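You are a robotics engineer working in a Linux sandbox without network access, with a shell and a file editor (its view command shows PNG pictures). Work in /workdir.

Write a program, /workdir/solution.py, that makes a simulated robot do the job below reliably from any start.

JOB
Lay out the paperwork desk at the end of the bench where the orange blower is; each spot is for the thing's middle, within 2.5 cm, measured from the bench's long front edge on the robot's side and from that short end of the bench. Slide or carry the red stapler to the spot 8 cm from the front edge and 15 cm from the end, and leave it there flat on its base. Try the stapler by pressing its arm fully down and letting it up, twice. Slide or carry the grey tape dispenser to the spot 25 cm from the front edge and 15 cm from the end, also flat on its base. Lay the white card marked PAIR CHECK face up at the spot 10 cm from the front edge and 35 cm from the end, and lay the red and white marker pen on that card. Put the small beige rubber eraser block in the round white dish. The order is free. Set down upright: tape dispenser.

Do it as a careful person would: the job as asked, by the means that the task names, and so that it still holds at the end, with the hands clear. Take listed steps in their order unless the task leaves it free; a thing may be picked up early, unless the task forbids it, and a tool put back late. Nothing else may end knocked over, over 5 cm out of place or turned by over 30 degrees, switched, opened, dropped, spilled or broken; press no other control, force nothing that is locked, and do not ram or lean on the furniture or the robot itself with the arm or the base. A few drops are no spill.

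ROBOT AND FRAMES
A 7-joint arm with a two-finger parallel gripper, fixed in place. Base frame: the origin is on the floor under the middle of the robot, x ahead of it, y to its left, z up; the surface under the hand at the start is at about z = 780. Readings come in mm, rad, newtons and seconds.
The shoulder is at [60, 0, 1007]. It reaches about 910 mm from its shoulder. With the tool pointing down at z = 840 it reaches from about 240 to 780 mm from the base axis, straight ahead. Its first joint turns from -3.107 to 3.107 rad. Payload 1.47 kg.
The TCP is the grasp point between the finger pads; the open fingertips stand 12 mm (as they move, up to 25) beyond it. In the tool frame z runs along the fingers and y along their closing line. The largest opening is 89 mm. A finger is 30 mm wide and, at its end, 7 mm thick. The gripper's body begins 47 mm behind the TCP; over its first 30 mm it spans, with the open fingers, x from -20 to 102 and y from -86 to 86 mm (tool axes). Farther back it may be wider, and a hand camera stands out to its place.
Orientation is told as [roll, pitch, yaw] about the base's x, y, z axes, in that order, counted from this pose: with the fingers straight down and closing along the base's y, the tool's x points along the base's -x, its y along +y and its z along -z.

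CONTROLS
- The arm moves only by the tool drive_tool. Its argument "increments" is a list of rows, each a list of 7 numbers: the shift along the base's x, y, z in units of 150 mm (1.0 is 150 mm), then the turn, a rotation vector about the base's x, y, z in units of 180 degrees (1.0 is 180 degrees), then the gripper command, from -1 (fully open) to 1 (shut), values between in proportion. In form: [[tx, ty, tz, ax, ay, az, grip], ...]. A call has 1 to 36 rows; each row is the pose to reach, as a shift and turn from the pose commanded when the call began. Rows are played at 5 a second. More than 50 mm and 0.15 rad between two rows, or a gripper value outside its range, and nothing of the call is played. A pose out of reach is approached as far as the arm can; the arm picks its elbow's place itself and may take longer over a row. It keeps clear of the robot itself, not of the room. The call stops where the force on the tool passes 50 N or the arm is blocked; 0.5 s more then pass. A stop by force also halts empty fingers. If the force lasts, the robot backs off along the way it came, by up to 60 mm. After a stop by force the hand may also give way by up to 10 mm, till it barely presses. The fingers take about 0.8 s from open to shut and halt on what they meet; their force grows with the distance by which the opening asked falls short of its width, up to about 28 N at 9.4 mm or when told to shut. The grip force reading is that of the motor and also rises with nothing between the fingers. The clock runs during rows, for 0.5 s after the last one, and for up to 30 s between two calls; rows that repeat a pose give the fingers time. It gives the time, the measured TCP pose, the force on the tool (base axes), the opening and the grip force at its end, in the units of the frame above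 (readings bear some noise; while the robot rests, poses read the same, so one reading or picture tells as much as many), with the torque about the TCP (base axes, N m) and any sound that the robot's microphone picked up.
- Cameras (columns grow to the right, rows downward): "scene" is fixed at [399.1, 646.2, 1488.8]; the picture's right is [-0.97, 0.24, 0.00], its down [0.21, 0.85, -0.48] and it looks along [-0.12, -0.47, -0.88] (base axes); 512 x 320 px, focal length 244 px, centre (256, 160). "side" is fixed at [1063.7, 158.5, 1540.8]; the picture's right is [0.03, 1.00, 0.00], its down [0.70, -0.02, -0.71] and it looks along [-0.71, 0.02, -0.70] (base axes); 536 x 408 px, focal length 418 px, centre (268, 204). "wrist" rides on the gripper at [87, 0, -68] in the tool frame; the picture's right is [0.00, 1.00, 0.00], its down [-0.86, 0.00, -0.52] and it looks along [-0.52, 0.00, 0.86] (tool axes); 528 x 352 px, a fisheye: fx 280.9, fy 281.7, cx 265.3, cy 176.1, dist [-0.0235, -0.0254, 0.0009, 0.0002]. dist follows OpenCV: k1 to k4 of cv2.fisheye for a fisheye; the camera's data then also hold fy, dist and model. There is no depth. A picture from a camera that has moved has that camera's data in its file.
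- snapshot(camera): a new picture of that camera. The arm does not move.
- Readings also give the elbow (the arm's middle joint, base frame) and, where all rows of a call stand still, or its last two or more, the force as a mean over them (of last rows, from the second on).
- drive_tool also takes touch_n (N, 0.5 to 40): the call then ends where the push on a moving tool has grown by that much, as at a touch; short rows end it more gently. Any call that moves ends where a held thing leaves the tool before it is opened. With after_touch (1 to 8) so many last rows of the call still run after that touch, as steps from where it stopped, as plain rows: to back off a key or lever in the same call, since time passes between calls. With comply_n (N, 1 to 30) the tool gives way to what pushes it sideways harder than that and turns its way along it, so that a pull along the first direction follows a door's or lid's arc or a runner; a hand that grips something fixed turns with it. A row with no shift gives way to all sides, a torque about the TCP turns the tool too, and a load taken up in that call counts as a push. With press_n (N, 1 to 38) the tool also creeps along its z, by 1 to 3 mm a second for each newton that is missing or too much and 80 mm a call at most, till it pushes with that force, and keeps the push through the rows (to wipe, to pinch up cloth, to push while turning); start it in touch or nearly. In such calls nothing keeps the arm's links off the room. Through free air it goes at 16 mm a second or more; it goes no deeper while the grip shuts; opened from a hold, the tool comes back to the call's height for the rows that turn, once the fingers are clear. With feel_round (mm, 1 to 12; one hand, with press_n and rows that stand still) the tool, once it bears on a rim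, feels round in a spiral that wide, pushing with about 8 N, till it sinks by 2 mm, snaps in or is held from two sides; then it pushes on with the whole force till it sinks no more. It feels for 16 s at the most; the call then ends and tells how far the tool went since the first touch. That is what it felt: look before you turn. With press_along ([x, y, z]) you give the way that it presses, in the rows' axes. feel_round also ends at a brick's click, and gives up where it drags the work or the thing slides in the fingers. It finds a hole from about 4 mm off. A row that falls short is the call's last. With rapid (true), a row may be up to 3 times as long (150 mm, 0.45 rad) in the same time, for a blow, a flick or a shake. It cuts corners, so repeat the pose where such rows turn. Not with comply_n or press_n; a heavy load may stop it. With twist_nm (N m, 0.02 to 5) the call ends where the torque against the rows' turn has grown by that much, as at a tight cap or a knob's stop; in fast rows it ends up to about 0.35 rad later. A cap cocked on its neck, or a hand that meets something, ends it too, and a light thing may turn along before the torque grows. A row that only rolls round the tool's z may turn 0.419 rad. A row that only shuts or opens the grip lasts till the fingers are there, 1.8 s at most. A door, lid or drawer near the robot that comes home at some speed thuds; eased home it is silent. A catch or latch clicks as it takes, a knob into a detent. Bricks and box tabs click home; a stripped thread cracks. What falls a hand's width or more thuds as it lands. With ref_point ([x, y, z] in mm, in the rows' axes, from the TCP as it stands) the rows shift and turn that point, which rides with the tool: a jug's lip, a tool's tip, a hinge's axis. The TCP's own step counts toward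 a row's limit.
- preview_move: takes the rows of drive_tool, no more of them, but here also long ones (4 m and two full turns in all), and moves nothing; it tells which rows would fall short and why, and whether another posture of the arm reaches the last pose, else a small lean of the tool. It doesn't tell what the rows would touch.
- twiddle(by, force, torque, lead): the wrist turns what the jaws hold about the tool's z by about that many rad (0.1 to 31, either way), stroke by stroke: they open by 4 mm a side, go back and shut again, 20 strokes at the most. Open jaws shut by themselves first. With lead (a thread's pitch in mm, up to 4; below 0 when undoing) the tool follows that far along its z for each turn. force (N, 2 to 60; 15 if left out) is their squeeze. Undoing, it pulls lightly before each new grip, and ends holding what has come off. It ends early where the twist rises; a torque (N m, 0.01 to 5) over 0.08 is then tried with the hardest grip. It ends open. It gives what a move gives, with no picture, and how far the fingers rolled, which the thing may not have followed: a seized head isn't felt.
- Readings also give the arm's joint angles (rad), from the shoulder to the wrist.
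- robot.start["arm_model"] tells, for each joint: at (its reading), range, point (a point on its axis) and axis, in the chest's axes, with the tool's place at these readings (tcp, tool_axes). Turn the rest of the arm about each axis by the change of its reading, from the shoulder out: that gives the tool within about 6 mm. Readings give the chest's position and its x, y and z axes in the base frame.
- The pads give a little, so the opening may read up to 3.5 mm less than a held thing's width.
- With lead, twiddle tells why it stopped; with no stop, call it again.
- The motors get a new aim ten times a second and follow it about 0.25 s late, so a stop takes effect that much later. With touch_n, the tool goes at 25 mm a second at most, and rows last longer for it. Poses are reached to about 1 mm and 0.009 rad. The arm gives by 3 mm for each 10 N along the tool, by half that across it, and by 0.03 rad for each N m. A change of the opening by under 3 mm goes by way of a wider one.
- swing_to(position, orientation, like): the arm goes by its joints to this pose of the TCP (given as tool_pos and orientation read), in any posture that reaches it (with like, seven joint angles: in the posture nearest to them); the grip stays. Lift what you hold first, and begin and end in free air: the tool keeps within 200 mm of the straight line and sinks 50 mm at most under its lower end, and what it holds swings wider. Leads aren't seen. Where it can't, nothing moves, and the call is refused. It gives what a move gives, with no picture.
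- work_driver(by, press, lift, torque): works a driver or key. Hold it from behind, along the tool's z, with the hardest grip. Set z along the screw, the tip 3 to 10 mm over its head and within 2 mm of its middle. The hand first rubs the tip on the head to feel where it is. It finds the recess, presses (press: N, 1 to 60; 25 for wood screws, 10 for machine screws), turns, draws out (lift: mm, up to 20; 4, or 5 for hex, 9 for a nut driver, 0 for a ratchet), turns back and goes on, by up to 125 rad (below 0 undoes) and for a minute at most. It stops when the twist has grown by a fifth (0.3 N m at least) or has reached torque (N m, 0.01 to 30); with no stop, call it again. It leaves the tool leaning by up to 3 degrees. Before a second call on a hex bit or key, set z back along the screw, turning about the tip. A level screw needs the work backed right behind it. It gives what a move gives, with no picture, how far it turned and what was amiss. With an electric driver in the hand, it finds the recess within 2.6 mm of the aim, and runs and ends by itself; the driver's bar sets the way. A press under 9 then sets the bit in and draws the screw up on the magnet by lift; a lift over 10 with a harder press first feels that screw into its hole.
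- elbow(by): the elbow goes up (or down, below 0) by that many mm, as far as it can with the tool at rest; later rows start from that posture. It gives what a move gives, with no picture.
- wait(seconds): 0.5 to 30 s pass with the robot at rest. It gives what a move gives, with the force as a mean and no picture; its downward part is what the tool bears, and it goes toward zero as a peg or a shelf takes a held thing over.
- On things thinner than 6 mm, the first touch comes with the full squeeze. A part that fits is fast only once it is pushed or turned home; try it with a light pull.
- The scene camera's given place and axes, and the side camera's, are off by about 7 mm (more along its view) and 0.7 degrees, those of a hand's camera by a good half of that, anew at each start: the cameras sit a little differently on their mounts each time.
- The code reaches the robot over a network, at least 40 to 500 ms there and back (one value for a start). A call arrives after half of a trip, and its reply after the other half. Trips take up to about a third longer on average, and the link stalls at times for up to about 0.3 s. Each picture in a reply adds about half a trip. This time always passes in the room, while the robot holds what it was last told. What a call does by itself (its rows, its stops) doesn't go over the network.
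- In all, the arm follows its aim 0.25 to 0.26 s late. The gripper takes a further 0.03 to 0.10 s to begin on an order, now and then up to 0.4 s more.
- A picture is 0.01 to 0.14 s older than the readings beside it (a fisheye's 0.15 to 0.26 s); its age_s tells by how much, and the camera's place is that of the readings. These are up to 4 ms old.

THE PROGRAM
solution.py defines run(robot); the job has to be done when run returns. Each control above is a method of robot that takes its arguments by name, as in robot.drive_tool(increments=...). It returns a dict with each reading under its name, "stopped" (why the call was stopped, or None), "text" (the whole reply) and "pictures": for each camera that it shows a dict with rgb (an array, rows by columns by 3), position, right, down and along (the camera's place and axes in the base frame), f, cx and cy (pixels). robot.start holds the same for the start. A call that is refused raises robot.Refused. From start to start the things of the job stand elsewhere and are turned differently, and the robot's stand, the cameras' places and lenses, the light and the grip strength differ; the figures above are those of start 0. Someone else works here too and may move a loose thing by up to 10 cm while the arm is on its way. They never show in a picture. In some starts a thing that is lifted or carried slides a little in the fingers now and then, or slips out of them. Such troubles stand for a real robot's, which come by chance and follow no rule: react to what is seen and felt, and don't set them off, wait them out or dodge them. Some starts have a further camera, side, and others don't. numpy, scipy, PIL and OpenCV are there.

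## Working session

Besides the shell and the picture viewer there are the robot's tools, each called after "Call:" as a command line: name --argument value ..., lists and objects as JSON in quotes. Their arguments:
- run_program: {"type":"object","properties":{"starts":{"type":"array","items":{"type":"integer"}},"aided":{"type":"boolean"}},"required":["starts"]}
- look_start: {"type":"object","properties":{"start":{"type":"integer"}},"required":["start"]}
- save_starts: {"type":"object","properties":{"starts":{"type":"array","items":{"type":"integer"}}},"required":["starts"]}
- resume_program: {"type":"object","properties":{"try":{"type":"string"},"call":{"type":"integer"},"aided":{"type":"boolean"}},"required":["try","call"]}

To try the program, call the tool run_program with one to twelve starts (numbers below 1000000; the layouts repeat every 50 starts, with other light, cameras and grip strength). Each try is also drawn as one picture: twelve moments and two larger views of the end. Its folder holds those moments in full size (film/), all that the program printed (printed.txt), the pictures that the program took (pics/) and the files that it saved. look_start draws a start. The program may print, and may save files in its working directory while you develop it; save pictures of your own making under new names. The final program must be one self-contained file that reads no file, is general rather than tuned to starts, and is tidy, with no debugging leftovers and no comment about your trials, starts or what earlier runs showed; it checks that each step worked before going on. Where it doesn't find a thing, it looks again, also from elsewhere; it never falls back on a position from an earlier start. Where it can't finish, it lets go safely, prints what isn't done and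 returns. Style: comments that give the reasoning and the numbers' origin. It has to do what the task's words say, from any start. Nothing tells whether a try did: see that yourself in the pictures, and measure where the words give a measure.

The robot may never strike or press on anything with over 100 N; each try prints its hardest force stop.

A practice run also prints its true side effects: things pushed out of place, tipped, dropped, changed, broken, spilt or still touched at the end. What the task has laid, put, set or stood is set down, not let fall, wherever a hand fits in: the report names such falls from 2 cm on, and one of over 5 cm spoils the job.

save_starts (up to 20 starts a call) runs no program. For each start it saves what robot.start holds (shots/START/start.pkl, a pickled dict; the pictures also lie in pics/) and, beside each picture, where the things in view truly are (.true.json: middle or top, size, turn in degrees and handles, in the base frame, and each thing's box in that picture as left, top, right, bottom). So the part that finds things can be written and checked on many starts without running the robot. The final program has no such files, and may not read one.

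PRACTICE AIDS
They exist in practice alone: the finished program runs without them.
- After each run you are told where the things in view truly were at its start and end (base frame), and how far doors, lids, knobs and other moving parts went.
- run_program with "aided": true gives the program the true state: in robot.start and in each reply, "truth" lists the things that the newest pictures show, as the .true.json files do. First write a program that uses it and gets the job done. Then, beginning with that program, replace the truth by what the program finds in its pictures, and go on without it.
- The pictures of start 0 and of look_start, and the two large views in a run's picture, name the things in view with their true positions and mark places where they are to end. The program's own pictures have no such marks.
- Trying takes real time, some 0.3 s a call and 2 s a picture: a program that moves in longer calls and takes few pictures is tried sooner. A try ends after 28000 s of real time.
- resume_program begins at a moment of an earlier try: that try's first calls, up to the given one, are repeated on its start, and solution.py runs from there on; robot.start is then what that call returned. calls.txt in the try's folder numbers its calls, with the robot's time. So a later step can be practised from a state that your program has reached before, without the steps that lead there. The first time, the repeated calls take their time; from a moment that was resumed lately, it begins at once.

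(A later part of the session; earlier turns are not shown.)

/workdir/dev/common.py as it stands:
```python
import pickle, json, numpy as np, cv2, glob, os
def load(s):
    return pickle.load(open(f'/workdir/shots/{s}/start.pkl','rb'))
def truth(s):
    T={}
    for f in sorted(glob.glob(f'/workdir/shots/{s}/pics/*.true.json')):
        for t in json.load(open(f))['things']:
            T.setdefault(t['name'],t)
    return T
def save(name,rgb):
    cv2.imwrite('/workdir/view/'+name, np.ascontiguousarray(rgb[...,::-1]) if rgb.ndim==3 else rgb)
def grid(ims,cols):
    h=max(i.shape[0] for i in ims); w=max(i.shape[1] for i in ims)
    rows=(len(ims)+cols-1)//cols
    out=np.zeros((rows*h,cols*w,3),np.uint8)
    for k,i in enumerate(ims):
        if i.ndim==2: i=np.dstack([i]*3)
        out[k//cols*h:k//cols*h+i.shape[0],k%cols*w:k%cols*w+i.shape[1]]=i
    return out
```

```bash
cd /workdir/dev; cat v4.py
```

```text
from v3 import *
# ----------------------------------------------------------------------- arm

SHOULDER = np.array([60.0, 0.0, 1007.0])


class Trouble(Exception):
    """A step can't be done."""


@dataclass
class Pose:
    xyz: np.ndarray
    yaw: float
    tilt: float = 0.0

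    def __post_init__(self):
        self.axes = tool_axes(self.yaw, self.tilt)

    @staticmethod
    def of_camera(xy, z, yaw, tilt):
        return Pose(np.append(xy, z) - tool_axes(yaw, tilt) @ CAMERA_IN_TOOL, yaw, tilt)

    def raised(self, by):
        return replace(self, xyz=self.xyz + [0, 0, by])

    def backed_to(self, z):
        """Drawn back along the fingers till the TCP is at this height."""
        return replace(self, xyz=self.xyz + self.axes[:, 2] * (z - self.xyz[2]) / self.axes[2, 2])

    def twist(self):
        """The wrist's last joint is at mid-range when the camera faces away from the robot."""
        return self.yaw - heading(self.xyz) + 180

    def untwisted(self):
        """The same pose with its yaw counted so that the wrist can get there."""
        return replace(self, yaw=self.yaw - self.twist() + wrap(self.twist()))

    def towards(self, other, count):
        return [Pose(self.xyz + share * (other.xyz - self.xyz),
                     self.yaw + share * (other.yaw - self.yaw),
                     self.tilt + share * (other.tilt - self.tilt))
                for share in np.arange(1, count + 1) / count]

    def stretch(self):
        """Distance of the wrist, 247 mm behind the TCP, from the shoulder; 712 at most."""
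        return distance(self.xyz - 247 * self.axes[:, 2], SHOULDER)

    def within_reach(self):
        """Drawn in towards the robot, at the same height, if the arm can't stretch so far."""
        return replace(self, xyz=self.xyz - np.append(
            1.15 * max(0, self.stretch() - 695) * unit(heading(self.xyz)), 0))

    def strain(self):
        """0 for an easy pose, over 200 for one that the arm can't take. The last joint
        ends at 175 degrees, and the twist is up to 20 off its reading."""
        stretch, twist = self.stretch(), abs(self.twist())
        return (max(0, stretch - 675) / 4 + 200 * (stretch > 702)
                + max(0, twist - 105) / 6 + 400 * (twist > 155))

    def clearance(self, points, boxes):
        """Least gap between the points and boxes of the hand that come in along the
        fingers. The boxes are taken as solid from one side of the hand to the other."""
        x, y, z = ((points - self.xyz) @ self.axes).T
        y = np.abs(y)
        return min(np.max([xs[0] - x, x - xs[1], y - ys[1], z - zs[1]], axis=0).min(initial=99)
                   for xs, ys, zs in boxes)


def hand_boxes(opening):
    return finger_boxes(opening) + PALM_BOXES


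def hand_points(opening):
    """Points all over the side of the hand that faces the work, in the tool frame."""
    return np.vstack([tops((*xs, ys[1], zs[1])) for xs, ys, zs in hand_boxes(opening)])


ANY_HAND = np.vstack([hand_points(FULL_OPENING), hand_points(20)])[::3]


class Arm:
    def __init__(self, robot):
        self.robot = robot
        self.state = robot.start
        self.grip = None

    @property
    def pose(self):
        _, tilt, yaw = np.degrees(self.state["orientation"])
        return Pose(np.array(self.state["tool_pos"], float), yaw, tilt).untwisted()

    @property
    def opening(self):
        return self.state["gripper_width"]

    def push(self):
        """The upward force on the tool."""
        return self.state.get("mean force", self.state["force"])[2]

    def swing(self, pose):
        """Goes to a pose by the joints, ending with the elbow up and the wrist at mid-range."""
        self.state = self.robot.swing_to(
            position=pose.xyz.tolist(), orientation=np.radians([0, pose.tilt, pose.yaw]).tolist(),
            like=[np.radians(heading(pose.xyz)), -0.5, 0, 1.7, 0, 1.4, 0])

    def drive(self, rows, **options):
        self.state = self.robot.drive_tool(
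            increments=[[*map(float, row), self.grip] for row in rows], **options)
        return not self.state["stopped"]

    def follow(self, poses, step=40.0, **options):
        """Goes through the poses, step mm a row. False if the robot stopped on the way."""
        path, last = [], self.pose
        for pose in poses:
            # Under 5 degrees a row keeps a call's whole turn under half a circle.
            turn = np.hypot(pose.yaw - last.yaw, pose.tilt - last.tilt)
            path += last.towards(pose, int(max(distance(pose.xyz, last.xyz) / step, turn / 4.9)) + 1)
            last = pose
        for first in range(0, len(path), 34):
            part = path[first:first + 34]
            now = Rotation.from_euler("xyz", self.state["orientation"]).as_matrix() @ TOOL_DOWN
            rows = [[*(pose.xyz - self.state["tool_pos"]) / 150,
                     *Rotation.from_matrix(pose.axes @ now.T).as_rotvec() / np.pi] for pose in part]
            # The arm lags by 0.25 s and a picture by as much again: two rows of rest.
            if not self.drive(rows + rows[-1:] * 2, **options) or not self.near(part[-1], 9):
                return False
        return True

    def near(self, pose, gap):
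        now = self.pose
        return (distance(now.xyz, pose.xyz) < gap
                and np.hypot(wrap(now.yaw - pose.yaw), now.tilt - pose.tilt) < 3)

    def go(self, pose, step=40.0, **options):
        """Goes to a pose, and once more if it ended short. True if it got there."""
        arrived = self.follow([pose], step, **options)
        if arrived and not self.near(pose, 1.5):
            arrived = self.follow([pose], step, **options)
        return arrived and self.near(pose, 5)

    def set_opening(self, opening):
        grip = float(np.clip(1 - 2 * opening / FULL_OPENING, -1, 1))
        if grip != self.grip:
            self.grip = grip
            self.drive([[0.0] * 6] * 3)


# ------------------------------------------------------------------ planning


@dataclass
class Grip:
    """A way to put the fingers on a thing, in the thing's own frame."""
    x: float                          # along its length
    tips: float                       # height of the fingertips over its base
    width: float                      # the opening while they work
    opening: float                    # the opening on the way in and out
    cost: float                       # how much worse than the best way, as mm of clearance
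    turn: float = 0.0                 # of the tool against the thing
    tilt: float = 0.0
    y: float = 0.0                    # across it
    firm: bool = True                 # False: only good for getting it out of a corner

    def pose(self, thing):
        """The lower corner of a leaning fingertip counts for the height, and the point
        12 mm up the pad for the place."""
        yaw, lean = thing.yaw + self.turn, np.radians(self.tilt)
        height = self.tips + 15 * abs(np.sin(lean)) + 12 * np.cos(lean)
        pad = thing.world(np.array([self.x, self.y, height]))
        return Pose(pad - (tip_length(self.width) - 12) * tool_axes(yaw, self.tilt)[:, 2],
                    yaw, self.tilt)


def variants(grips, turns=(0, 180), tilts=(0,)):
    return [replace(grip, turn=grip.turn + turn, tilt=tilt, cost=grip.cost + abs(tilt) / 8)
            for grip, turn, tilt in product(grips, turns, tilts)]


LEANS = (0, 12, 24, 34, -12)
ALL_ROUND = range(0, 360, 15)
# Low, in the middle and with 7 mm to spare beside each finger is best. The other grips
# are for things that stand close to their neighbours.
GRIPS = {
    STAPLER: variants([Grip(x, tips, 36, 36 + spare, abs(x) / 8 + (tips > 10) * 4 + (14 - spare) / 2)
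                       for x in (0, -18, 18, -36, 36, -54, 54) for tips in (5, 22)
                       for spare in (14, 9)], tilts=LEANS),
    DISPENSER: variants([Grip(x, tips, 58, 58 + spare, abs(x) / 3 + (tips - 12) / 4 + (14 - spare) / 2,
                              firm=abs(x) < 20)
                         for x in (0, -14, 14, -45, 45) for tips in (12, 20, 28)
                         for spare in (14, 9)]
                        + [Grip(28, 57, 19, 34, 6, firm=False)], tilts=LEANS),
    PEN: variants([Grip(x, 2.5, 16, 34, abs(x) / 5) for x in (0, -15, 15, -30, 30)], tilts=(0, 15)),
    # Only when held upright by its narrow side does the eraser fit into the dish with the fingers.
    ERASER: (variants([Grip(0, 3, 40, 56, 0), Grip(0, 6, 40, 49, 4)], tilts=(0, 12, -12))
             + variants([Grip(x, 3, 40, 50, 2 + abs(x) / 8, firm=False) for x in (0, -16, 16)]
                        + [Grip(0, 3, 56, 66, 3 + abs(y) / 6, turn=90, y=y, firm=False)
                           for y in (0, -12, 12)], tilts=(0, 12, 24, 36, 48, -12, -20))),
    # The card is too thin to pinch: shut fingers press on it and slide it.
    CARD: variants([Grip(x, 2, 0, 0, abs(x) / 8 + abs(y) / 6, y=y)
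                    for x in (0, -30, 30) for y in (0, -20, 20)], ALL_ROUND, (0, 12)),
    # Fingers spread inside the dish, above an eraser on its floor, drag it.
    DISH: variants([Grip(0, 29, 52, 30, 0)], ALL_ROUND, (0, 8)),
}
# Near the front of the stapler's arm, where its top is 57 mm high.
PRESSES = variants([Grip(-41, 57, 0, 0, 0)], (0, 90, 180, 270))


def crowding(clearance):
    """Cost of a gap: none from 12 mm on, and steep below the 3 mm that fits may be off."""
    return np.maximum(0, 12 - clearance) * 0.7 + np.maximum(0, 3 - clearance) * 5


def cheapest(options, further):
    """The least (cost, option) once further(option), which is slow and never below 0, is added."""
    best = (np.inf, None)
    for cost, option in sorted(options, key=lambda pair: pair[0]):
        if cost < best[0]:
            best = min(best, (cost + further(option), option), key=lambda pair: pair[0])
    return best


def underside(thing, grip):
    """Points under the hand and the thing that it holds."""
    pose = grip.pose(thing)
    return np.vstack([hand_points(grip.width) @ pose.axes.T + pose.xyz,
                      thing.world(thing.kind.body * [1, 1, 0])])


def plan_route(bench, obstacles, thing, goal, grip, toll):
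    """The cheapest way for a held thing to its goal, as (xy, yaw, lift needed) every 15 mm.
    It turns at one place. Each mm that it must be lifted adds toll to the cost of a mm of
    the way, and obstacles close beside it or the bench's edge add some too."""
    ends = np.array([thing.xy, goal.xy])
    grid = Grid(5.0, ends.min(axis=0) - 260, ends.max(axis=0) + 260)
    heights = grid.heights(obstacles - [0, 0, bench.z])
    margin = bench.margins(grid.xy).min(axis=-1)
    patch = Grid(grid.step, (-150, -150), (151, 151))

    def lift_needed(yaw):
        below = underside(replace(thing, xy=np.zeros(2), yaw=yaw, z=0.0), grip)
        shape = patch.heights(-below)     # mirrored, as a dilation wants it
        return np.maximum(0, ndimage.grey_dilation(heights, footprint=shape > -1000, structure=shape))

    def price(lift):
        return (1 + toll * (lift + 0.3 * ndimage.maximum_filter(lift, size=7))
                + 3 * (margin < 50) + 100 * (margin < 15))

    def spread(lift, source):
        index = np.arange(lift.size).reshape(lift.shape)
        cost = price(lift).ravel()
        one, two, length = [], [], []
        for a, b, long in ((index[1:], index[:-1], 1), (index[:, 1:], index[:, :-1], 1),
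                           (index[1:, 1:], index[:-1, :-1], 1.414),
                           (index[1:, :-1], index[:-1, 1:], 1.414)):
            one.append(a.ravel())
            two.append(b.ravel())
            length.append(long * (cost[one[-1]] + cost[two[-1]]) / 2)
        graph = sparse.csr_matrix((np.hstack(length), (np.hstack(one), np.hstack(two))),
                                  shape=(lift.size,) * 2)
        return dijkstra(graph, False, index[grid.cells(source)], return_predecessors=True)

    def trace(before, cell):
        cells = [cell]
        while before[cells[-1]] >= 0:
            cells.append(before[cells[-1]])
        return cells

    yaws = np.linspace(thing.yaw, goal.yaw, int(abs(goal.yaw - thing.yaw) / 15) + 2)
    lifts = [lift_needed(yaw) for yaw in yaws]
    turning = np.max(lifts, axis=0)
    (out, to_start), (home, to_goal) = spread(lifts[0], thing.xy), spread(lifts[-1], goal.xy)
    corner = np.argmin(out + home + 10 * price(turning).ravel())
    first, second = trace(to_start, corner)[::-1], trace(to_goal, corner)
    turn = [corner] * len(yaws)
    xy = grid.xy.reshape(-1, 2)[first + turn + second]
    xy[0], xy[-1] = ends
    yaw = np.r_[[thing.yaw] * len(first), yaws, [goal.yaw] * len(second)]
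    lift = np.r_[lifts[0].ravel()[first], turning.ravel()[turn], lifts[-1].ravel()[second]]
    # At both ends the hand is known to fit, whatever the coarse raster says.
    lift[(distance(xy, ends[0]) < 14) | (distance(xy, ends[1]) < 14)] = 0
    lift = ndimage.maximum_filter1d(lift, 11)
    xy[2:-2] = ndimage.uniform_filter1d(xy, 5, axis=0)[2:-2]
    return [(xy[k], yaw[k], lift[k]) for k in [*range(0, len(xy) - 2, 3), -1]]
```

```bash
cd /workdir/dev; sed -n 1,420p v5.py
```

```text
from v4 import *
# ----------------------------------------------------------------------- job

# The spots asked for, as distances from the bench's end and from its front edge.
SPOTS = {STAPLER: (150, 80), DISPENSER: (150, 250), CARD: (350, 100)}
SPOT_LEEWAY = 22.0                    # of the 25 mm allowed, 3 are kept for the measuring
DISH_LEEWAY = 47.0                    # likewise of the 50 mm that it may end out of place
DISH_RADIUS = DISH.size[0] / 2
DISH_FLOOR = 8.0
WEIGHTS = {STAPLER: 2.1, DISPENSER: 6.1}      # N, as the wrist feels them; the rest is light
TOUCH = 2.5                           # N; the force readings scatter by under 1


def around(xy, radii, step=15):
    return np.array([xy + radius * unit(angle) for radius in radii
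                     for angle in (range(0, 360, step) if radius else [0])])


def finger_room(goal, dish_xy):
    """Gap between a dish at these places and a thing, with the fingers beside its middle
    as they let go: 30 mm wide, and standing out by 4 mm of opening and 14.3 of their own."""
    fingers = replace(goal, kind=replace(goal.kind, size=(30, goal.kind.size[1] + 2 * 18.3, 0)))
    return np.minimum(goal.gap(dish_xy) - 3, fingers.gap(dish_xy)) - DISH_RADIUS


class Desk:
    def __init__(self, robot):
        self.robot = robot
        self.arm = Arm(robot)
        self.mount = np.zeros(6)
        self.bench = self.clutter = self.dish_home = None
        self.things = {}
        self.touches = []             # poses on the way to which the hand met something
        self.aims = {}                # where the stapler and the dispenser were last to go
        self.presses = 0

    # -- looking

    def snapshot(self):
        return self.robot.snapshot(camera="wrist")["pictures"]["wrist"]

    def overviews(self):
        """Camera poses over the clutter's front, so that its faces are seen edge on, and
        over the desk. They are turned and leant differently, which the calibration needs."""
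        views = ((700, 270, 370, -125, 30), (480, 290, 370, -180, 15),
                 (170, 360, 420, -90, 30), (120, 120, 350, 0, 10))
        return [Pose.of_camera(self.bench.spot(u, v), self.bench.z + height,
                               heading(self.bench.along) + turn, tilt).untwisted().within_reach()
                for u, v, height, turn, tilt in views]

    def survey(self):
        """Finds the bench, the camera's true seat, the clutter and the things."""
        def pictures():
            return [Picture(shot, FULL_OPENING, self.mount) for shot in shots]

        self.arm.set_opening(FULL_OPENING)
        shots = []
        for bearing in (65, 30, -5, -40, 100):        # the last two only if need be
            pose = Pose.of_camera(480 * unit(bearing), BENCH_Z + 400, bearing - 180, 30)
            if not shots:
                self.arm.swing(pose)
            self.arm.follow([pose])
            shots.append(self.snapshot())
            self.bench = len(shots) >= 3 and rough_bench(pictures(), BENCH_Z)
            if self.bench:
                break
        else:
            raise Trouble("the bench's end with the blower isn't in sight")
        for pose in self.overviews():
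            self.arm.follow([pose])
            shots.append(self.snapshot())
        z = calibrate(pictures(), self.mount)
        views = pictures()
        self.bench = refine_bench(rough_bench(views, z) or self.bench, views)
        self.clutter = Clutter(self.bench, views)
        for kind in KINDS:
            self.note(find(kind, views, self.bench, Grid(3.0)))

    def note(self, thing):
        """Keeps a new fit. A dish that has jumped was moved by someone else, and then
        belongs where they put it."""
        if thing is None:
            return
        if thing.kind is DISH:
            if self.dish_home is None:
                self.dish_home = thing.xy
            elif DISH in self.things and thing.differs(self.things[DISH], 15):
                self.dish_home = self.dish_home + thing.xy - self.things[DISH].xy
        self.things[thing.kind] = thing
        self.clutter.exempt(thing)

    def look(self, wanted, held=None):
        """Takes a picture, seeks one thing in it and checks whether others in plain view
        have moved. True if the wanted one was found."""
        corners = None
        if held:
            length, width, height = held.kind.size
            corners = held.world(box(*[(-s / 2 - 4, s / 2 + 4) for s in (length, width)], (0, height)))
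        picture = Picture(self.snapshot(), self.arm.opening, self.mount, corners)
        self.clutter.carve(picture)
        z, found = self.bench.z, False
        for kind in KINDS:
            known = self.things.get(kind)
            if kind is wanted:
                middle, reach = picture.on_plane(picture.centre, z)[0], picture.origin[2] - z + 60
            elif known and picture.slant(known.xy, z) < 0.7 and not (held and held.kind is kind):
                middle, reach = known.xy, 180
            else:
                continue
            fit = find(kind, [picture], self.bench, Grid(3.0, middle - reach, middle + reach), known)
            if fit and kind is ERASER and DISPENSER in self.things:
                if self.things[DISPENSER].gap(fit.xy) < 10:
                    continue          # that is the tape, which has nearly its colour
            if kind is wanted:
                found = fit is not None
                self.note(fit)
            elif fit and fit.score > max(kind.sure + 0.1, 0.6) and fit.differs(known, 10):
                self.note(fit)
        return found

    def view_of(self, xy, turn=0):
        """The pose from which the camera looks straight down on a place."""
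        return Pose.of_camera(xy, self.bench.z + 300, heading(xy) - 180 + turn, 30)

    def locate(self, kind):
        """Looks for a thing from here, then from over its last place, then from all over."""
        self.arm.set_opening(FULL_OPENING)
        if self.look(kind):
            return self.things[kind]
        last = self.things.get(kind)
        for pose in [self.view_of(last.xy, turn) for turn in (45, -45) if last] + self.overviews():
            self.travel(pose)
            if self.look(kind):
                return self.things[kind]
        raise Trouble(f"the {kind.name} is nowhere to be seen")

    def thing(self, kind):
        return self.things.get(kind) or self.locate(kind)

    # -- keeping clear

    def obstacles(self, *ignored):
        """Points on all that stands up from the bench, save the ignored kinds."""
        return np.vstack([self.clutter.points()] + [
            thing.body() for kind, thing in self.things.items() if kind not in (CARD, *ignored)])

    def room(self, *ignored):
        """A function that gives the distance in plan from places to the nearest obstacle."""
        tree = cKDTree(self.obstacles(*ignored)[:, :2])
        return lambda xy: tree.query(xy)[0]

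    def headroom(self):
        """A function that gives how far a pose must go up for the hand to keep 25 mm from
        everything, and to be no lower than 160 mm, which is good for a look."""
        grid = Grid(5.0)
        heights = ndimage.maximum_filter(grid.heights(self.obstacles()), size=11) + 25

        def missing(pose):
            hand = ANY_HAND @ pose.axes.T + pose.xyz
            return max(0, self.bench.z + 160 - pose.xyz[2],
                       np.max(heights[grid.cells(hand[:, :2])] - hand[:, 2]))
        return missing

    def hover(self, pose, missing=None):
        """The pose drawn back along the fingers till the hand is clear."""
        missing = missing or self.headroom()
        while missing(pose) > 0.5:
            pose = pose.backed_to(pose.xyz[2] + min(missing(pose), 15))
        return pose

    def rise(self):
        """A lost hold stops the first try, so there is a second."""
        for _ in range(2):
            hover = self.hover(self.arm.pose)
            if hover.xyz[2] < self.arm.pose.xyz[2] + 9 or self.arm.follow([hover], step=25):
                break

    def travel(self, pose):
        """Takes the empty hand to a pose, over everything that is on the way."""
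        self.rise()
        start, missing = self.arm.pose, self.headroom()
        path = start.towards(pose, int(max(distance(start.xyz, pose.xyz) / 25,
                                           abs(start.yaw - pose.yaw) / 9.5)) + 1)
        lifts = ndimage.maximum_filter1d([missing(p) for p in path], 3)
        path = [p.raised(lift).within_reach() for p, lift in zip(path, lifts)]
        if not self.arm.follow(path + [pose.raised(missing(pose)).within_reach()]):
            if self.arm.state["stopped"]:
                raise Trouble("something is in the arm's way")

    def hand_gap(self, pose, opening, obstacles):
        near = obstacles[distance(obstacles[:, :2], pose.xyz[:2]) < 200]
        if pose.tilt:                 # a leaning hand can meet an obstacle's side as well
            near = np.vstack([near - np.outer(near[:, 2] - self.bench.z, [0, 0, share])
                              for share in (0, 0.2, 0.4, 0.6)])
        return pose.clearance(near, hand_boxes(opening))

    def choose_goal(self, thing, grip, goals, obstacles):
        """Of goals that are as good for the job, the one that suits a grip best, and its cost."""
        options = []
        for goal in goals:
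            pose = grip.pose(goal).untwisted()
            goal = replace(goal, yaw=pose.yaw - grip.turn)
            options.append((pose.raised(60).strain() + abs(goal.yaw - thing.yaw) / 40, goal))
        return cheapest(options, lambda goal: crowding(
            self.hand_gap(grip.pose(goal), grip.width + 8, obstacles) + 4))

    def choose_grip(self, thing, grips, goals):
        """The grip that is easiest for the arm and keeps the hand clearest, both here and at
        the goal, and its gap here. Having to set the thing down and grip it anew counts as 15."""
        obstacles = self.obstacles(thing.kind, *[ERASER] * (thing.kind is DISH))
        at_goal = self.obstacles(thing.kind, *[DISH] * (thing.kind is ERASER))
        missing, options = self.headroom(), []
        for grip in grips:
            pose = grip.pose(thing).untwisted()
            cost = (grip.cost + pose.strain() + abs(pose.yaw - self.arm.pose.yaw) / 120
                    + 3 * max(0, 3 - pose.clearance(thing.body(), PALM_BOXES))
                    + 25 * sum(distance(pose.xyz, bad.xyz) < 12 for bad in self.touches))
            options.append((cost, replace(grip, turn=pose.yaw - thing.yaw)))

        def gap(grip):
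            return self.hand_gap(grip.pose(thing), max(grip.opening, grip.width), obstacles)

        def further(grip):
            pose = grip.pose(thing)
            cost = crowding(gap(grip)) + max(0, self.hover(pose, missing).strain() - pose.strain())
            if goals:
                last = grip if grip.firm else grips[0]
                cost += self.choose_goal(thing, last, goals(), at_goal)[0] + 15 * (not grip.firm)
            return cost

        grip = cheapest(options, further)[1]
        return grip, gap(grip)

    def free_place(self, thing):
        """The nearest place with room for the hand all round, off the desk's spots."""
        spots = [Thing(kind, self.spot(kind), heading(self.bench.along), self.bench.z)
                 for kind in SPOTS if kind is not thing.kind]
        taken = spots + [card for card in [self.things.get(CARD)] if card]
        tree = cKDTree(np.vstack([self.obstacles(thing.kind)] + [t.body() for t in taken])[:, :2])
        places = around(thing.xy, range(0, 301, 15), 10)
        tip = unit(thing.yaw) * thing.kind.size[0] / 2
        short = np.maximum(0, 85 - self.room(thing.kind)(places))
        for part in (places - tip, places, places + tip):
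            short += np.maximum(0, thing.kind.size[1] / 2 + 15 - tree.query(part)[0]) * 3
            short += np.maximum(0, 45 - self.bench.margins(part).min(axis=1)) * 3
        far = np.maximum(0, distance(places, SHOULDER[:2]) - 650)
        best = places[np.argmin(8 * short + 3 * far + distance(places, thing.xy))]
        return replace(thing, xy=best, z=self.bench.z)

    # -- handling

    def approach(self, kind, grips, goals=None):
        """Brings the fingertips to 15 mm over a thing, and returns it with the grip to use.
        Someone may move it meanwhile, so it is seen afresh from above and from there."""
        thing, doubted = self.thing(kind), False
        for _ in range(6):
            grip, _ = self.choose_grip(thing, grips, goals)
            self.travel(self.hover(grip.pose(thing)))
            thing = self.locate(kind)
            grip, gap = self.choose_grip(thing, grips, goals)
            pose = grip.pose(thing)
            hover, now = self.hover(pose), self.arm.pose
            if distance(hover.xyz, now.xyz) > 60 or abs(hover.yaw - now.yaw) > 45:
                self.travel(hover)
                if self.locate(kind).differs(thing, 8):
                    thing = self.things[kind]
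                    continue
                thing = self.things[kind]
                pose = grip.pose(thing)
            if gap < -4:              # more than the maps and shapes are drawn too large
                raise Trouble(f"there is no room for the hand at the {kind.name}")
            self.arm.set_opening(grip.opening)
            self.travel(self.hover(pose))
            above = pose.backed_to(pose.xyz[2] + kind.size[2] + 15 - grip.tips)
            if not self.arm.go(above, step=5, touch_n=TOUCH):
                self.touches.append(pose)
                thing = self.back_off(kind)
                continue
            seen = self.look(kind)
            if not self.things[kind].differs(thing, 7) and (seen or doubted):
                self.things[kind] = thing
                return thing, grip
            thing, doubted = self.things[kind], not seen
        raise Trouble(f"the hand doesn't get at the {kind.name}")

    def back_off(self, kind):
        self.rise()
        return self.locate(kind)

    def pick(self, thing, grip):
        """Feels its way down round a thing and grips it. True if the width is right."""
        if not self.arm.go(grip.pose(thing), step=3, touch_n=TOUCH):
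            print(f"touched something on the way down to the {thing.kind.name}")
            self.touches.append(grip.pose(thing))
            return False
        self.arm.set_opening(0)
        if self.holds(grip):
            return True
        print(f"missed the {thing.kind.name}")
        self.arm.set_opening(grip.opening)
        return False

    def holds(self, grip):
        return abs(self.arm.opening - grip.width) < 6

    def in_hand(self, thing, grip):
        """Where the held thing is now."""
        pose = self.arm.pose
        thing = replace(thing, yaw=pose.yaw - grip.turn)
        shift = pose.xyz - grip.pose(thing).xyz
        return replace(thing, xy=thing.xy + shift[:2], z=thing.z + shift[2])

    def carry(self, thing, grip, goal):
        """Carries a thing 12 mm over whatever is under it, so that a slip does no harm."""
        route = plan_route(self.bench, self.obstacles(thing.kind), thing, goal, grip, toll=0.1)
        poses = [grip.pose(replace(thing, xy=xy, yaw=yaw, z=self.bench.z + lift + 12))
                 for xy, yaw, lift in route]
        return self.arm.follow(poses, step=20) and self.arm.go(poses[-1], step=20)

    def lower(self, grip, goal):
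        """Lowers the held thing till its weight is taken, or 5 mm past the goal's level.
        True if it got within 9 mm of that level."""
        pose = grip.pose(goal)
        self.arm.follow([pose.raised(-5)], step=1.5, touch_n=WEIGHTS.get(goal.kind, 0) + 2)
        return self.arm.pose.xyz[2] < pose.xyz[2] + 9

    def deliver(self, thing, grip, goals, support):
        """Sets the held thing down at one of goals(). The support that it is to lie on or in
        is looked at once more before that. True if it has come down there."""
        obstacles = self.obstacles(thing.kind, support)
        goal = self.choose_goal(thing, grip, goals(), obstacles)[1]
        if not self.carry(thing, grip, goal):
            return False
        if support:
            held, before = self.in_hand(thing, grip), self.things[support]
            self.look(support, held)
            if self.things[support].differs(before, 7):
                goal = self.choose_goal(held, grip, goals(), obstacles)[1]
                if not self.carry(held, grip, goal):
                    return False
            else:                     # the earlier view of it was the better one
                self.things[support] = before
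        return self.lower(grip, goal)

    def move(self, kind, goals=None, support=None):
        """One try at taking a thing to one of goals(), or else just to a free place."""
        thing, grip = self.approach(kind, GRIPS[kind], goals)
        if self.pick(thing, grip):
            if not (goals and grip.firm and self.deliver(thing, grip, goals, support)):
                if self.holds(grip):
                    held = self.in_hand(thing, grip)
                    self.carry(held, grip, self.free_place(held))
                if self.holds(grip):
                    self.lower(grip, replace(self.in_hand(thing, grip), z=self.bench.z))
            self.things[kind] = replace(self.in_hand(thing, grip), z=self.bench.z)
            if self.holds(grip):      # the dish has no room for more than 5 mm
                self.arm.set_opening(grip.width + (5 if support is DISH else 8))
            else:
                print(f"the {kind.name} slipped out of the fingers")
        self.back_off(kind)

    def drag_dish(self, xy):
        dish, grip = self.approach(DISH, GRIPS[DISH])
        # An eraser that leans inside may stop the fingers early; 8 mm under the rim will do.
        self.arm.go(grip.pose(dish), step=3, touch_n=TOUCH)
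        short = self.arm.pose.xyz[2] - grip.pose(dish).xyz[2]
        if short < DISH.size[2] - 8 - grip.tips:
            self.arm.set_opening(grip.width)
            self.arm.go(grip.pose(replace(dish, xy=xy)).raised(short), step=4, touch_n=12)
            self.arm.set_opening(grip.opening)
        # This shift is the robot's own, so it must not be taken for someone else's.
        self.things[DISH] = replace(dish, xy=self.in_hand(dish, grip).xy)
        if self.eraser_in(dish):
            eraser = self.things[ERASER]
            self.things[ERASER] = replace(eraser, xy=eraser.xy + self.things[DISH].xy - dish.xy)
        self.back_off(DISH)

    def slide_card(self):
        """One stroke. The fingers creep over the card by a tenth to a quarter of the way, so
        strokes are kept to 105 mm; 12 N is enough for the pads to take it along."""
        card, grip = self.approach(CARD, GRIPS[CARD])
        goal = replace(card, xy=self.spot(CARD) + 0.1 * (self.spot(CARD) - card.xy).clip(-80, 80))
        route = plan_route(self.bench, self.obstacles(), card, goal, grip, toll=3)[:8]
        pose = grip.pose(card)
        self.arm.follow([pose.raised(-4)], step=2, touch_n=3)
        level = self.arm.pose.xyz[2] - pose.xyz[2]
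        if level < 6:
            self.arm.drive([[0.0] * 6] * 4, press_n=12)
            self.arm.follow([grip.pose(replace(card, xy=xy)).raised(level) for xy, _, _ in route[1:]],
                            step=10, press_n=12)
            self.things[CARD] = replace(card, xy=self.in_hand(card, grip).xy)
        self.back_off(CARD)

    def press_stapler(self):
        """The arm's spring takes 7 N over its 12 mm of travel, so 11 N at that depth means
        that it has come down on the base."""
        stapler, grip = self.approach(STAPLER, PRESSES)
        top = grip.pose(stapler)
        while self.presses < 2:
            free = self.arm.push()
            self.arm.follow([top.raised(3)], step=4)
            self.arm.follow([top.raised(-13)], step=2)
            for _ in range(9):
                if self.arm.push() - free > 11:
                    break
                self.arm.drive([[0, 0, -1.5 / 150, 0, 0, 0]] * 3)
            depth = top.xyz[2] - self.arm.pose.xyz[2]
            pressed = self.arm.push() - free > 11 and 9 < depth < 19
            self.arm.follow([top.raised(10)], step=4)
            if not pressed:
                break
            self.presses += 1
        self.back_off(STAPLER)

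    def let_go(self):
        """After trouble: sets down whatever is held, and takes the hand clear."""
        if self.arm.grip == 1 and self.arm.opening > 8:
            pose = self.arm.pose
            self.arm.follow([pose.raised(self.bench.z + 25 - pose.xyz[2])], step=2, touch_n=8)
            self.arm.set_opening(self.arm.opening + 8)
```

```bash
cd /workdir/dev; sed -n 421,900p v5.py; cat dbg.py build.py
```

```text
        if self.clutter:
            self.rise()

    # -- laying out

    def spot(self, kind):
        return self.bench.spot(*SPOTS[kind])

    def dish_places(self, places, *ignored):
        """Cost of having the dish at each place: close to others or to the bench's edge."""
        gaps = self.room(DISH, ERASER, PEN, *ignored)(places) - DISH_RADIUS
        margin = min(50, self.bench.margins(self.dish_home).min())
        return crowding(gaps + 4) + 3 * np.maximum(0, margin - self.bench.margins(places).min(axis=1))

    def arrange(self, kind):
        """The pose at a thing's spot and the dish's last place that leave most to spare, of
        the spot's 25 mm, of the dish's 50 mm and between the two."""
        thing, dish = self.thing(kind), self.thing(DISH)
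        places = np.vstack([dish.xy, around(self.dish_home, (12, 22, 30, 36, 41, 45))])
        away = distance(places, self.dish_home)
        dish_cost = (self.dish_places(places, kind) + away / 10 + np.maximum(0, away - 38)
                     + 100 * (away > DISH_LEEWAY) + 5 * (distance(places, dish.xy) > 0))
        room = self.room(kind, DISH, ERASER, PEN)
        rim = kind.body[np.abs(kind.body[:, 1]) == kind.size[1] / 2]
        options = []
        for xy, turn in product(around(self.spot(kind), (0, 7, 13, 17, 20), 20), range(-80, 91, 10)):
            goal = replace(thing, xy=xy, yaw=heading(self.bench.along) + turn, z=self.bench.z)
            costs = (dish_cost + np.clip(6 - finger_room(goal, places), 0, 8)
                     + 3 * np.maximum(0, 3 + DISH_RADIUS - goal.gap(places)))
            off = distance(xy, self.spot(kind))
            cost = (costs.min() + off / 4 + max(0, off - 14) + abs(turn) / 25
                    + crowding(room(goal.world(rim)[:, :2]).min() - 8))
            options.append((cost, goal, places[np.argmin(costs)]))
        return min(options, key=lambda option: option[0])[1:]

    def make_room(self, *places):
        """Takes away what lies in these places and isn't yet where it belongs. True if
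        there was something; the caller then plans anew."""
        for kind in (PEN, ERASER, STAPLER, DISPENSER, CARD):
            thing = self.thing(kind)
            if kind is places[0].kind or min(place.gap_to(thing) for place in places) > 5:
                continue
            if kind is ERASER and self.eraser_in(self.thing(DISH)) or kind in SPOTS and self.on_spot(kind):
                continue
            self.slide_card() if kind is CARD else self.move(kind)
            return True
        return False

    def set_out(self, kind):
        """One try at standing the stapler or the dispenser on its spot. Where the dish leaves
        no room for the fingers, it is first drawn aside."""
        goal, dish_xy = self.arrange(kind)
        dish = self.things[DISH]
        if finger_room(goal, dish.xy) < 2:
            places = around(dish_xy, range(0, 41, 4))
            aside = places[np.argmin(self.dish_places(places, kind) + distance(places, dish_xy) / 4
                                     + 2 * np.maximum(0, 6 - finger_room(goal, places)))]
            if self.make_room(replace(dish, xy=aside)):
                return
            self.drag_dish(aside)
            if finger_room(goal, self.things[DISH].xy) < 0:
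                return
        if not self.make_room(goal):
            self.aims[kind] = goal.xy
            self.move(kind, lambda: [goal, replace(goal, yaw=goal.yaw + 180)])

    def return_dish(self):
        places = around(self.dish_home, (0, 12, 22, 30, 34, 38, 41, 43, 45), 5)
        gaps = np.min([self.thing(kind).gap(places) for kind in (STAPLER, DISPENSER)], axis=0)
        self.drag_dish(places[np.argmin(self.dish_places(places, STAPLER, DISPENSER)
                                        + distance(places, self.dish_home) / 2
                                        + 2 * np.maximum(0, 3 + DISH_RADIUS - gaps))])

    def lay_card(self):
        card = self.thing(CARD)
        if not self.make_room(replace(card, xy=self.spot(CARD))):
            self.move(PEN) if card.gap_to(self.thing(PEN)) < 0 else self.slide_card()

    def lay_pen(self):
        def goals():
            card = self.things[CARD]
            return [Thing(PEN, card.xy, card.yaw + turn, card.z + CARD.size[2]) for turn in (0, 180)]

        if not self.on_spot(CARD):
            raise Trouble("the pen has to wait for the card")
        self.move(PEN, goals, CARD)

    def put_eraser(self):
        # The fingers fill the dish's narrower bottom, so they stop 6 mm over its floor.
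        self.thing(DISH)
        self.move(ERASER, lambda: [Thing(ERASER, self.things[DISH].xy, yaw, self.bench.z + DISH_FLOOR + 6)
                                   for yaw in ALL_ROUND], DISH)

    # -- checking

    def on_spot(self, kind):
        """Within 15 mm, or as near as the neighbours allow."""
        xy = self.thing(kind).xy
        allowed = distance(self.aims.get(kind, self.spot(kind)), self.spot(kind)) + 5
        return distance(xy, self.spot(kind)) < np.clip(allowed, 15, SPOT_LEEWAY)

    def eraser_in(self, dish):
        """Within 15 mm of the middle it can't be lying across the 82 mm wide mouth."""
        return ERASER in self.things and distance(self.things[ERASER].xy, dish.xy) < 15

    def pen_on_card(self):
        return self.thing(CARD).gap(self.thing(PEN).xy) < -18

    def steps(self):
        """(what is to be done, whether it is, one try at it, tries allowed). The eraser goes
        first and the card late, as that clears the others' spots and the card's way. The
        dispenser goes before the stapler, as it can be gripped from above when they are close."""
        return [
            ("put the eraser in the dish", lambda: self.eraser_in(self.thing(DISH)), self.put_eraser, 5),
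            ("stand the tape dispenser on its spot", lambda: self.on_spot(DISPENSER),
             lambda: self.set_out(DISPENSER), 6),
            ("stand the stapler on its spot", lambda: self.on_spot(STAPLER),
             lambda: self.set_out(STAPLER), 6),
            ("press the stapler twice", lambda: self.presses >= 2, self.press_stapler, 3),
            ("draw the dish back to its place",
             lambda: distance(self.thing(DISH).xy, self.dish_home) < DISH_LEEWAY, self.return_dish, 3),
            ("lay the card on its spot", lambda: self.on_spot(CARD), self.lay_card, 12),
            ("lay the pen on the card", self.pen_on_card, self.lay_pen, 5),
        ]

    def inspect(self):
        """Looks at each thing once more from straight above."""
        for kind in (PEN, CARD, STAPLER, DISPENSER, DISH, ERASER):
            pose = self.view_of(self.thing(kind).xy)
            if distance(pose.xyz, self.arm.pose.xyz) > 40:
                self.travel(pose)
            self.locate(kind)

    def attempt(self, action):
        """Trouble with one step doesn't keep the others from being tried."""
        try:
            action()
        except (Trouble, self.robot.Refused) as trouble:
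            print(trouble)
            self.let_go()
            return False
        return True

    def lay_out(self):
        """Works through the steps, checks the whole desk, and mends what has gone amiss.
        Returns what isn't done."""
        def work(name, done, one_try, tries):
            for _ in range(tries):
                if done():
                    break
                print("about to", name)
                one_try()
            if done():
                undone.remove(name)

        undone = [name for name, *_ in self.steps()]
        if not self.attempt(self.survey):
            return undone
        for _ in range(3):
            undone = [name for name, *_ in self.steps()]
            for step in self.steps():
                self.attempt(lambda: work(*step))
            if self.attempt(self.inspect):
                undone = [name for name, done, *_ in self.steps() if not done()]
                if not undone:
                    break
        return undone


def run(robot):
    undone = Desk(robot).lay_out()
    print("not done: " + "; ".join(undone) if undone else "the desk is laid out")


# ---- DEBUG (development only)
import pickle as _pk, time as _time
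_NAMES = {'stapler': 'stapler', 'tape dispenser': 'tape dispenser', 'card': 'check card', 'marker pen': 'marker pen', 'eraser': 'crepe eraser', 'dish': 'dipping dish'}
_LOG = []; _T = {}; _D = []; _OUT = []; _T0 = {}
import builtins as _b
def print(*a): _OUT.append(' '.join(map(str, a)))
def _uv(xy): return np.round(_D[0].bench.margins(np.array(xy[:2]))).astype(int).tolist() if _D and _D[0].bench else None
class _Spy:
    def __init__(s, r): s.r = r; s.start = r.start; s.Refused = r.Refused; s.n = 0; s.last = r.start
    def __getattr__(s, name):
        f = getattr(s.r, name)
        def call(**k):
            o = f(**k); s.n += 1
            for t in o.get('truth') or []: _T[t['name']] = t; _T0.setdefault(t['name'], t)
            if name == 'snapshot':
                _LOG.append(dict(n=s.n, pic=o['pictures']['wrist'], at=s.last, truth=o.get('truth'), mount=_D[0].mount.copy(), things={k.name: (t.xy, t.yaw, t.z) for k, t in _D[0].things.items()}))
            elif 'tool_pos' in o:
                s.last = o
                opt = {a: b for a, b in k.items() if a != 'increments'}
                print(f"      #{s.n} t{o['clock']:.0f} {name[:5]} r{len(k.get('increments', []))} uv{_uv(o['tool_pos'])} h{o['tool_pos'][2]-780:.1f} rpy{np.round(np.degrees(o['orientation'])).astype(int).tolist()} w{o['gripper_width']} F{o.get('mean force', o['force'])} j3 {o['joint angles'][2]:.1f}", opt if name[0] == 'd' and opt else '', ('TOUCH' if 'changed by as much' in (o['stopped'] or '') else 'STOP ' + o['stopped'][:110] if o['stopped'] else ''), o.get('heard') or '')
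            return o
        return call
_note = Desk.note
def _note2(self, thing):
    if thing is not None:
        t = _T.get(_NAMES[thing.kind.name]); e = ''
        if t and 'centre' in t: e = f"err {np.round(thing.xy - t['centre'][:2], 1)} {wrap(thing.yaw - t['yaw'], thing.kind.period or 1):.0f} z{t['centre'][2]-780:.0f}"
        print(f"    fit[{len(_LOG)-1}] {thing.kind.name} {_uv(thing.xy)} yaw{wrap(thing.yaw):.0f} s{thing.score:.2f}", e)
    _note(self, thing)
Desk.note = _note2
def _wrap(name, show):
    f = getattr(Desk, name)
    def g(self, *a, **k):
        r = f(self, *a, **k); print('  ', name, show(self, a, r)); return r
    setattr(Desk, name, g)
_wrap('approach', lambda s, a, r: (a[0].name, ' '.join(f'{k}={float(v):.0f}' for k, v in vars(r[1]).items()), 'clear', round(float(r[1].pose(r[0]).clearance(s.obstacles(a[0], ERASER if a[0] is DISH else None), hand_boxes(max(r[1].opening, r[1].width)))), 1)))
_wrap('arrange', lambda s, a, r: (_uv(r[0].xy), round(r[0].yaw), 'dish', _uv(r[1]), 'home', _uv(s.dish_home), 'gap', round(float(r[0].gap(r[1]) - 45))))
_wrap('free_place', lambda s, a, r: (r.kind.name, _uv(r.xy)))
_look = Desk.look
def _look2(self, wanted, held=None):
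    r = _look(self, wanted, held)
    if not r: print(f'    NOT FOUND[{len(_LOG)-1}]', wanted.name)
    return r
Desk.look = _look2
_init = Desk.__init__
def _init2(self, robot): _init(self, robot); _D[:] = [self]
Desk.__init__ = _init2
_run = run
def run(robot):
    t0 = _time.process_time(); _LOG.clear(); _T.clear(); _D.clear(); _OUT.clear(); _T0.clear()
    try: _run(_Spy(robot))
    finally:
        d = _D[0]
        _pk.dump(dict(log=_LOG, bench=d.bench and vars(d.bench), home=d.dish_home), open('log.pkl', 'wb'))
        open('dbg.txt', 'w').write('\n'.join(_OUT))
        _b.print(' '.join(('NF%s%s' % (l[13:l.index(']')+1], l.split()[-1][:4]) if 'NOT F' in l else l.split()[4][:5] if l.startswith('about') else '<' + l[:60] + '>') for l in _OUT if l[0] != ' ' or 'NOT F' in l)[:500], '| STOPs', sum('STOP' in l for l in _OUT))
        if 'bench end' in _T:
            U = unit(_T['bench end']['yaw']); V = unit(_T['bench end']['yaw'] + 90); C = _T['bench end']['top'][:2] - 240 * U - 170 * V
            c = lambda n, T=_T: np.array(T[n]['centre'][:2])
            _b.print('off:', [round(float(distance(c(_NAMES[k.name]), C + u * U + v * V))) for k, (u, v) in SPOTS.items()], 'pen', round(distance(c('marker pen'), c('check card'))), 'eraser', round(distance(c('crepe eraser'), c('dipping dish'))), 'dish', round(distance(c('dipping dish'), c('dipping dish', _T0))))
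        _b.print('cpu', round(_time.process_time() - t0), 'pictures', len(_LOG))
import sys,re
parts=[re.sub(r'^from v\d import \*\n','\n\n',open(f'/workdir/dev/v{k}.py').read()) for k in range(1,6)]
s=''.join(parts)
if '--debug' in sys.argv: s+=open('/workdir/dev/dbg.py').read()
open('/workdir/solution.py','w').write(s); compile(s,'solution.py','exec'); print(len(s.splitlines()),'lines')
```

```bash
cd /workdir; ls runs | tail -12; cat runs/015_start176/dbg.txt | tail -60; cat dev/replay.py dev/t11.py dev/pic.py dev/t14.py
```

```text
014_start15
014_start22
014_start67
014_start71
015_start101
015_start112
015_start124
015_start154
015_start176
015_start57
015_start65
015_start67
      #115 t266 drive r23 uv[350, 230] h159.5 rpy[0, 0, -45] w88.8 F[-0.05, 0.39, 0.77] j3 0.6   
    fit[26] marker pen [351, 231] yaw-45 s0.93 err [1.7 1. ] -0 z9
      #117 t269 drive r3 uv[350, 230] h159.5 rpy[0, 0, -45] w34.3 F[-0.05, 0.22, -0.06] j3 0.6   
      #118 t270 drive r4 uv[352, 231] h160.4 rpy[0, 0, -45] w34.3 F[0.12, -0.08, 0.22] j3 0.6   
      #119 t276 drive r23 uv[352, 231] h57.0 rpy[0, 0, -45] w34.3 F[-0.05, 0.28, 0.18] j3 0.6 {'touch_n': 2.5}  
    fit[27] marker pen [352, 231] yaw-45 s0.87 err [2.3 0.7] -0 z9
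   approach ('marker pen', 'x=0 tips=2 width=16 opening=34 cost=0 turn=-360 tilt=0 y=0 firm=1', 'clear', 22.1)
      #121 t280 drive r12 uv[350, 230] h27.2 rpy[0, 0, -45] w34.3 F[0.1, -0.38, -0.54] j3 0.6 {'touch_n': 2.5}  
      #122 t281 drive r3 uv[350, 231] h27.4 rpy[0, 0, -45] w16.4 F[-0.05, 0.02, 0.04] j3 0.6   
      #123 t285 drive r14 uv[351, 102] h38.5 rpy[0, 0, -44] w16.4 F[-0.13, -0.66, -0.23] j3 0.7   
      #124 t286 drive r3 uv[351, 102] h38.5 rpy[0, 0, -44] w16.4 F[0.26, 0.25, -0.16] j3 0.7   
    fit[28] card [351, 103] yaw136 s0.74 err [1.5 0.1] -0 z1
      #126 t289 drive r12 uv[350, 103] h29.6 rpy[0, 0, -44] w16.4 F[-0.4, -0.3, 0.8] j3 0.7 {'touch_n': 2} TOUCH 
      #127 t291 drive r3 uv[350, 103] h29.6 rpy[0, 0, -44] w24.5 F[0.11, 0.04, -0.16] j3 0.7   
      #128 t293 drive r8 uv[350, 103] h159.7 rpy[0, 0, -44] w24.5 F[-0.27, -0.37, 0.18] j3 0.6   
      #129 t295 drive r3 uv[350, 103] h159.6 rpy[0, 0, -44] w88.9 F[-0.06, -0.17, 0.01] j3 0.6   
    fit[29] marker pen [351, 103] yaw-44 s0.74 err [1.6 0.7] -0 z11
      #131 t302 drive r27 uv[342, 63] h196.5 rpy[0, 30, -149] w88.9 F[0.0, -0.01, -0.09] j3 0.6   
    fit[30] marker pen [349, 103] yaw-44 s0.76 err [-0.   1.7] -0 z11
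    fit[31] card [350, 103] yaw136 s0.93 err [0.9 0.5] -0 z1
      #134 t307 drive r16 uv[614, 215] h196.7 rpy[0, 30, -170] w88.9 F[0.22, -0.05, 0.16] j3 0.9   
    fit[32] stapler [638, 248] yaw-45 s1.00 err [0.2 0.2] -0 z16
      #136 t313 drive r21 uv[169, 210] h198.1 rpy[0, 30, -126] w88.9 F[-0.33, 0.2, 0.0] j3 1.0   
    fit[33] tape dispenser [164, 252] yaw75 s0.87 err [ 0.  -0.6] -0 z36
      #138 t316 drive r7 uv[78, 215] h196.3 rpy[0, 30, -116] w88.9 F[-0.3, 0.38, -0.13] j3 1.3   
    fit[34] dish [64, 251] yaw0 s1.00 err [ 0.3 -0.3] 0 z23
    fit[35] eraser [64, 251] yaw30 s0.92 err [0.2 0.6] -0 z16
about to stand the stapler on its spot
   arrange ([150, 80], -45, 'dish', [64, 251], 'home', [64, 252], 'gap', 108)
      #141 t326 drive r36 uv[483, 239] h165.8 rpy[0, 16, 156] w88.9 F[0.27, -0.48, 0.12] j3 1.7   
      #142 t329 drive r11 uv[576, 249] h159.4 rpy[0, 12, 135] w88.9 F[0.22, -0.1, -0.43] j3 1.8   
    fit[36] stapler [639, 248] yaw-45 s1.00 err [ 0.4 -0. ] -0 z16
there is no room for the hand at the stapler
      #144 t337 drive r29 uv[338, 62] h196.5 rpy[0, 30, -149] w88.9 F[-0.12, 0.01, -0.3] j3 0.5   
    fit[37] marker pen [349, 103] yaw-44 s0.80 err [-0.1  1.9] -0 z11
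    fit[38] card [350, 103] yaw136 s0.93 err [0.7 0.6] -0 z1
      #147 t342 drive r16 uv[614, 213] h199.5 rpy[0, 30, -170] w88.9 F[0.3, -0.19, -0.1] j3 0.7   
    fit[39] stapler [639, 248] yaw-45 s1.00 err [ 0.3 -0.1] -0 z16
      #149 t348 drive r21 uv[172, 213] h193.7 rpy[0, 30, -126] w88.9 F[-0.15, 0.05, -0.27] j3 1.0   
    fit[40] tape dispenser [164, 252] yaw75 s0.86 err [ 0.1 -0.6] -0 z36
      #151 t350 drive r7 uv[76, 212] h198.0 rpy[0, 30, -116] w88.9 F[-0.48, 0.34, 0.11] j3 1.2   
    fit[41] dish [64, 251] yaw0 s1.00 err [ 0.5 -0.6] 0 z23
    fit[42] eraser [64, 251] yaw30 s0.95 err [0.5 0.5] 0 z16
about to stand the stapler on its spot
   arrange ([150, 80], -45, 'dish', [64, 251], 'home', [64, 252], 'gap', 108)
      #154 t361 drive r36 uv[481, 240] h166.4 rpy[0, 15, 156] w88.9 F[0.53, 0.57, -0.09] j3 1.7   
      #155 t364 drive r11 uv[576, 248] h159.2 rpy[0, 12, 135] w88.9 F[0.45, -0.36, 0.23] j3 1.9   
    fit[43] stapler [639, 248] yaw-45 s1.00 err [ 0.2 -0.2] -0 z16
there is no room for the hand at the stapler
      #157 t372 drive r29 uv[340, 63] h196.0 rpy[0, 30, -149] w88.9 F[-0.21, 0.03, 0.41] j3 0.6   
    fit[44] marker pen [349, 103] yaw-44 s0.77 err [0.1 2. ] -0 z11
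    fit[45] card [350, 103] yaw136 s0.93 err [0.9 0.7] -0 z1
      #160 t377 drive r16 uv[615, 214] h197.8 rpy[0, 30, -170] w88.9 F[0.21, 0.18, -0.06] j3 0.8   
    fit[46] stapler [638, 248] yaw-45 s1.00 err [0.1 0.1] -0 z16
      #162 t383 drive r21 uv[171, 209] h197.6 rpy[0, 30, -126] w88.9 F[-0.21, 0.26, -0.21] j3 1.0   
    fit[47] tape dispenser [163, 252] yaw75 s0.86 err [-0.2 -0.4] -0 z36
      #164 t385 drive r7 uv[77, 213] h197.8 rpy[0, 30, -116] w88.9 F[-0.04, 0.14, 0.16] j3 1.2   
    fit[48] dish [64, 251] yaw0 s1.00 err [ 0.3 -0.2] 0 z23
    fit[49] eraser [64, 251] yaw30 s0.97 err [0.5 0.7] 0 z16
not done: stand the stapler on its spotimport pickle,glob
from common import *
from v5 import *
NAMES={STAPLER:'stapler',DISPENSER:'tape dispenser',CARD:'check card',PEN:'marker pen',ERASER:'crepe eraser',DISH:'dipping dish'}
def runlog(name): return pickle.load(open(f'/workdir/runs/{name}/log.pkl','rb'))
def pic(R,i): o=R['log'][i]; return Picture(o['pic'],o['at']['gripper_width'],R['log'][-1]['mount'])
def desk(name,upto):
    R=runlog(name); L=R['log']
    class F: start=L[upto]['at']
    d=Desk(F); d.mount=L[-1]['mount']; d.bench=Bench(**R['bench']); d.clutter=Clutter(d.bench,[pic(R,i) for i in range(7)])
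    for i in range(7,upto+2):
        if i<=upto: d.clutter.carve(pic(R,i))
        for k in KINDS:
            if k.name in L[i]['things']: d.things[k]=Thing(k,*L[i]['things'][k.name]); d.clutter.exempt(d.things[k])
    d.dish_home=R['home']; return d
from replay import *
import time
for run,i in (('013_start17',7),('013_start20',7),('013_start21',7)):
  for cap in (0,):
    d=desk(run,i); B=d.bench; e=d.things[ERASER]
    if cap:
        m=B.margins(d.clutter.grid.xy); d.clutter.limit[(m[...,0]>270)&(m[...,0]<465)]=24
    goals=lambda:[Thing(ERASER,d.things[DISH].xy,y,B.z+14) for y in ALL_ROUND]
    for K,G in ((ERASER,goals),(PEN,None),(DISPENSER,lambda:[Thing(DISPENSER,B.spot(150,150),y,B.z) for y in (-45,135)])):
        t=d.things[K]; g,gap=d.choose_grip(t,GRIPS[K],G); p=g.pose(t); h=d.hover(p)
        print(run,cap,K.name,B.margins(t.xy).round(),'x',g.x,'y',g.y,'tips',g.tips,'w',g.width,'tilt',g.tilt,'firm',g.firm,'gap %.1f twist %.0f hover %.0f stretch %.0f'%(gap,p.twist(),h.xyz[2]-B.z,h.stretch()))
import sys,pickle,glob
from common import *
from v5 import *
def runlog(name): return pickle.load(open(glob.glob(f'/workdir/runs/{name}')[0]+'/log.pkl','rb'))
def draw(o,things=None):
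    p=Picture(o['pic'],o['at']['gripper_width'],o['mount']); r=o['pic']['rgb'].copy()
    return r,p
if __name__=='__main__':
    ims=[]
    for a in sys.argv[1:]:
        if '_' in a: L=runlog(a)['log']; continue
        r,p=draw(L[int(a)]); cv2.putText(r,a,(5,20),0,.6,(255,255,0)); ims.append(r)
    save('a.png',grid(ims,min(3,len(ims))))
from replay import *
import sys
def hmap(d):
    B=d.bench; P=d.clutter.points(); uv=B.margins(P[:,:2])
    H=np.zeros((150,230)); np.maximum.at(H,((uv[:,1]/4).astype(int).clip(0,149),(uv[:,0]/4).astype(int).clip(0,229)),P[:,2]-B.z)
    H=ndimage.grey_closing(H,2)
    im=cv2.applyColorMap((H*1.3).astype(np.uint8),cv2.COLORMAP_TURBO)[...,::-1]; im=cv2.resize(im,None,fx=2,fy=2,interpolation=0)
    for k in range(0,920,100): cv2.line(im,(k//2,0),(k//2,300),(128,128,128)); cv2.line(im,(0,k//2),(460,k//2),(128,128,128))
    return im[::-1]
save('a.png',grid([hmap(desk(n.split('/')[-1],6)) for a in sys.argv[1:] for n in sorted(glob.glob('/workdir/runs/'+a))],3))
```

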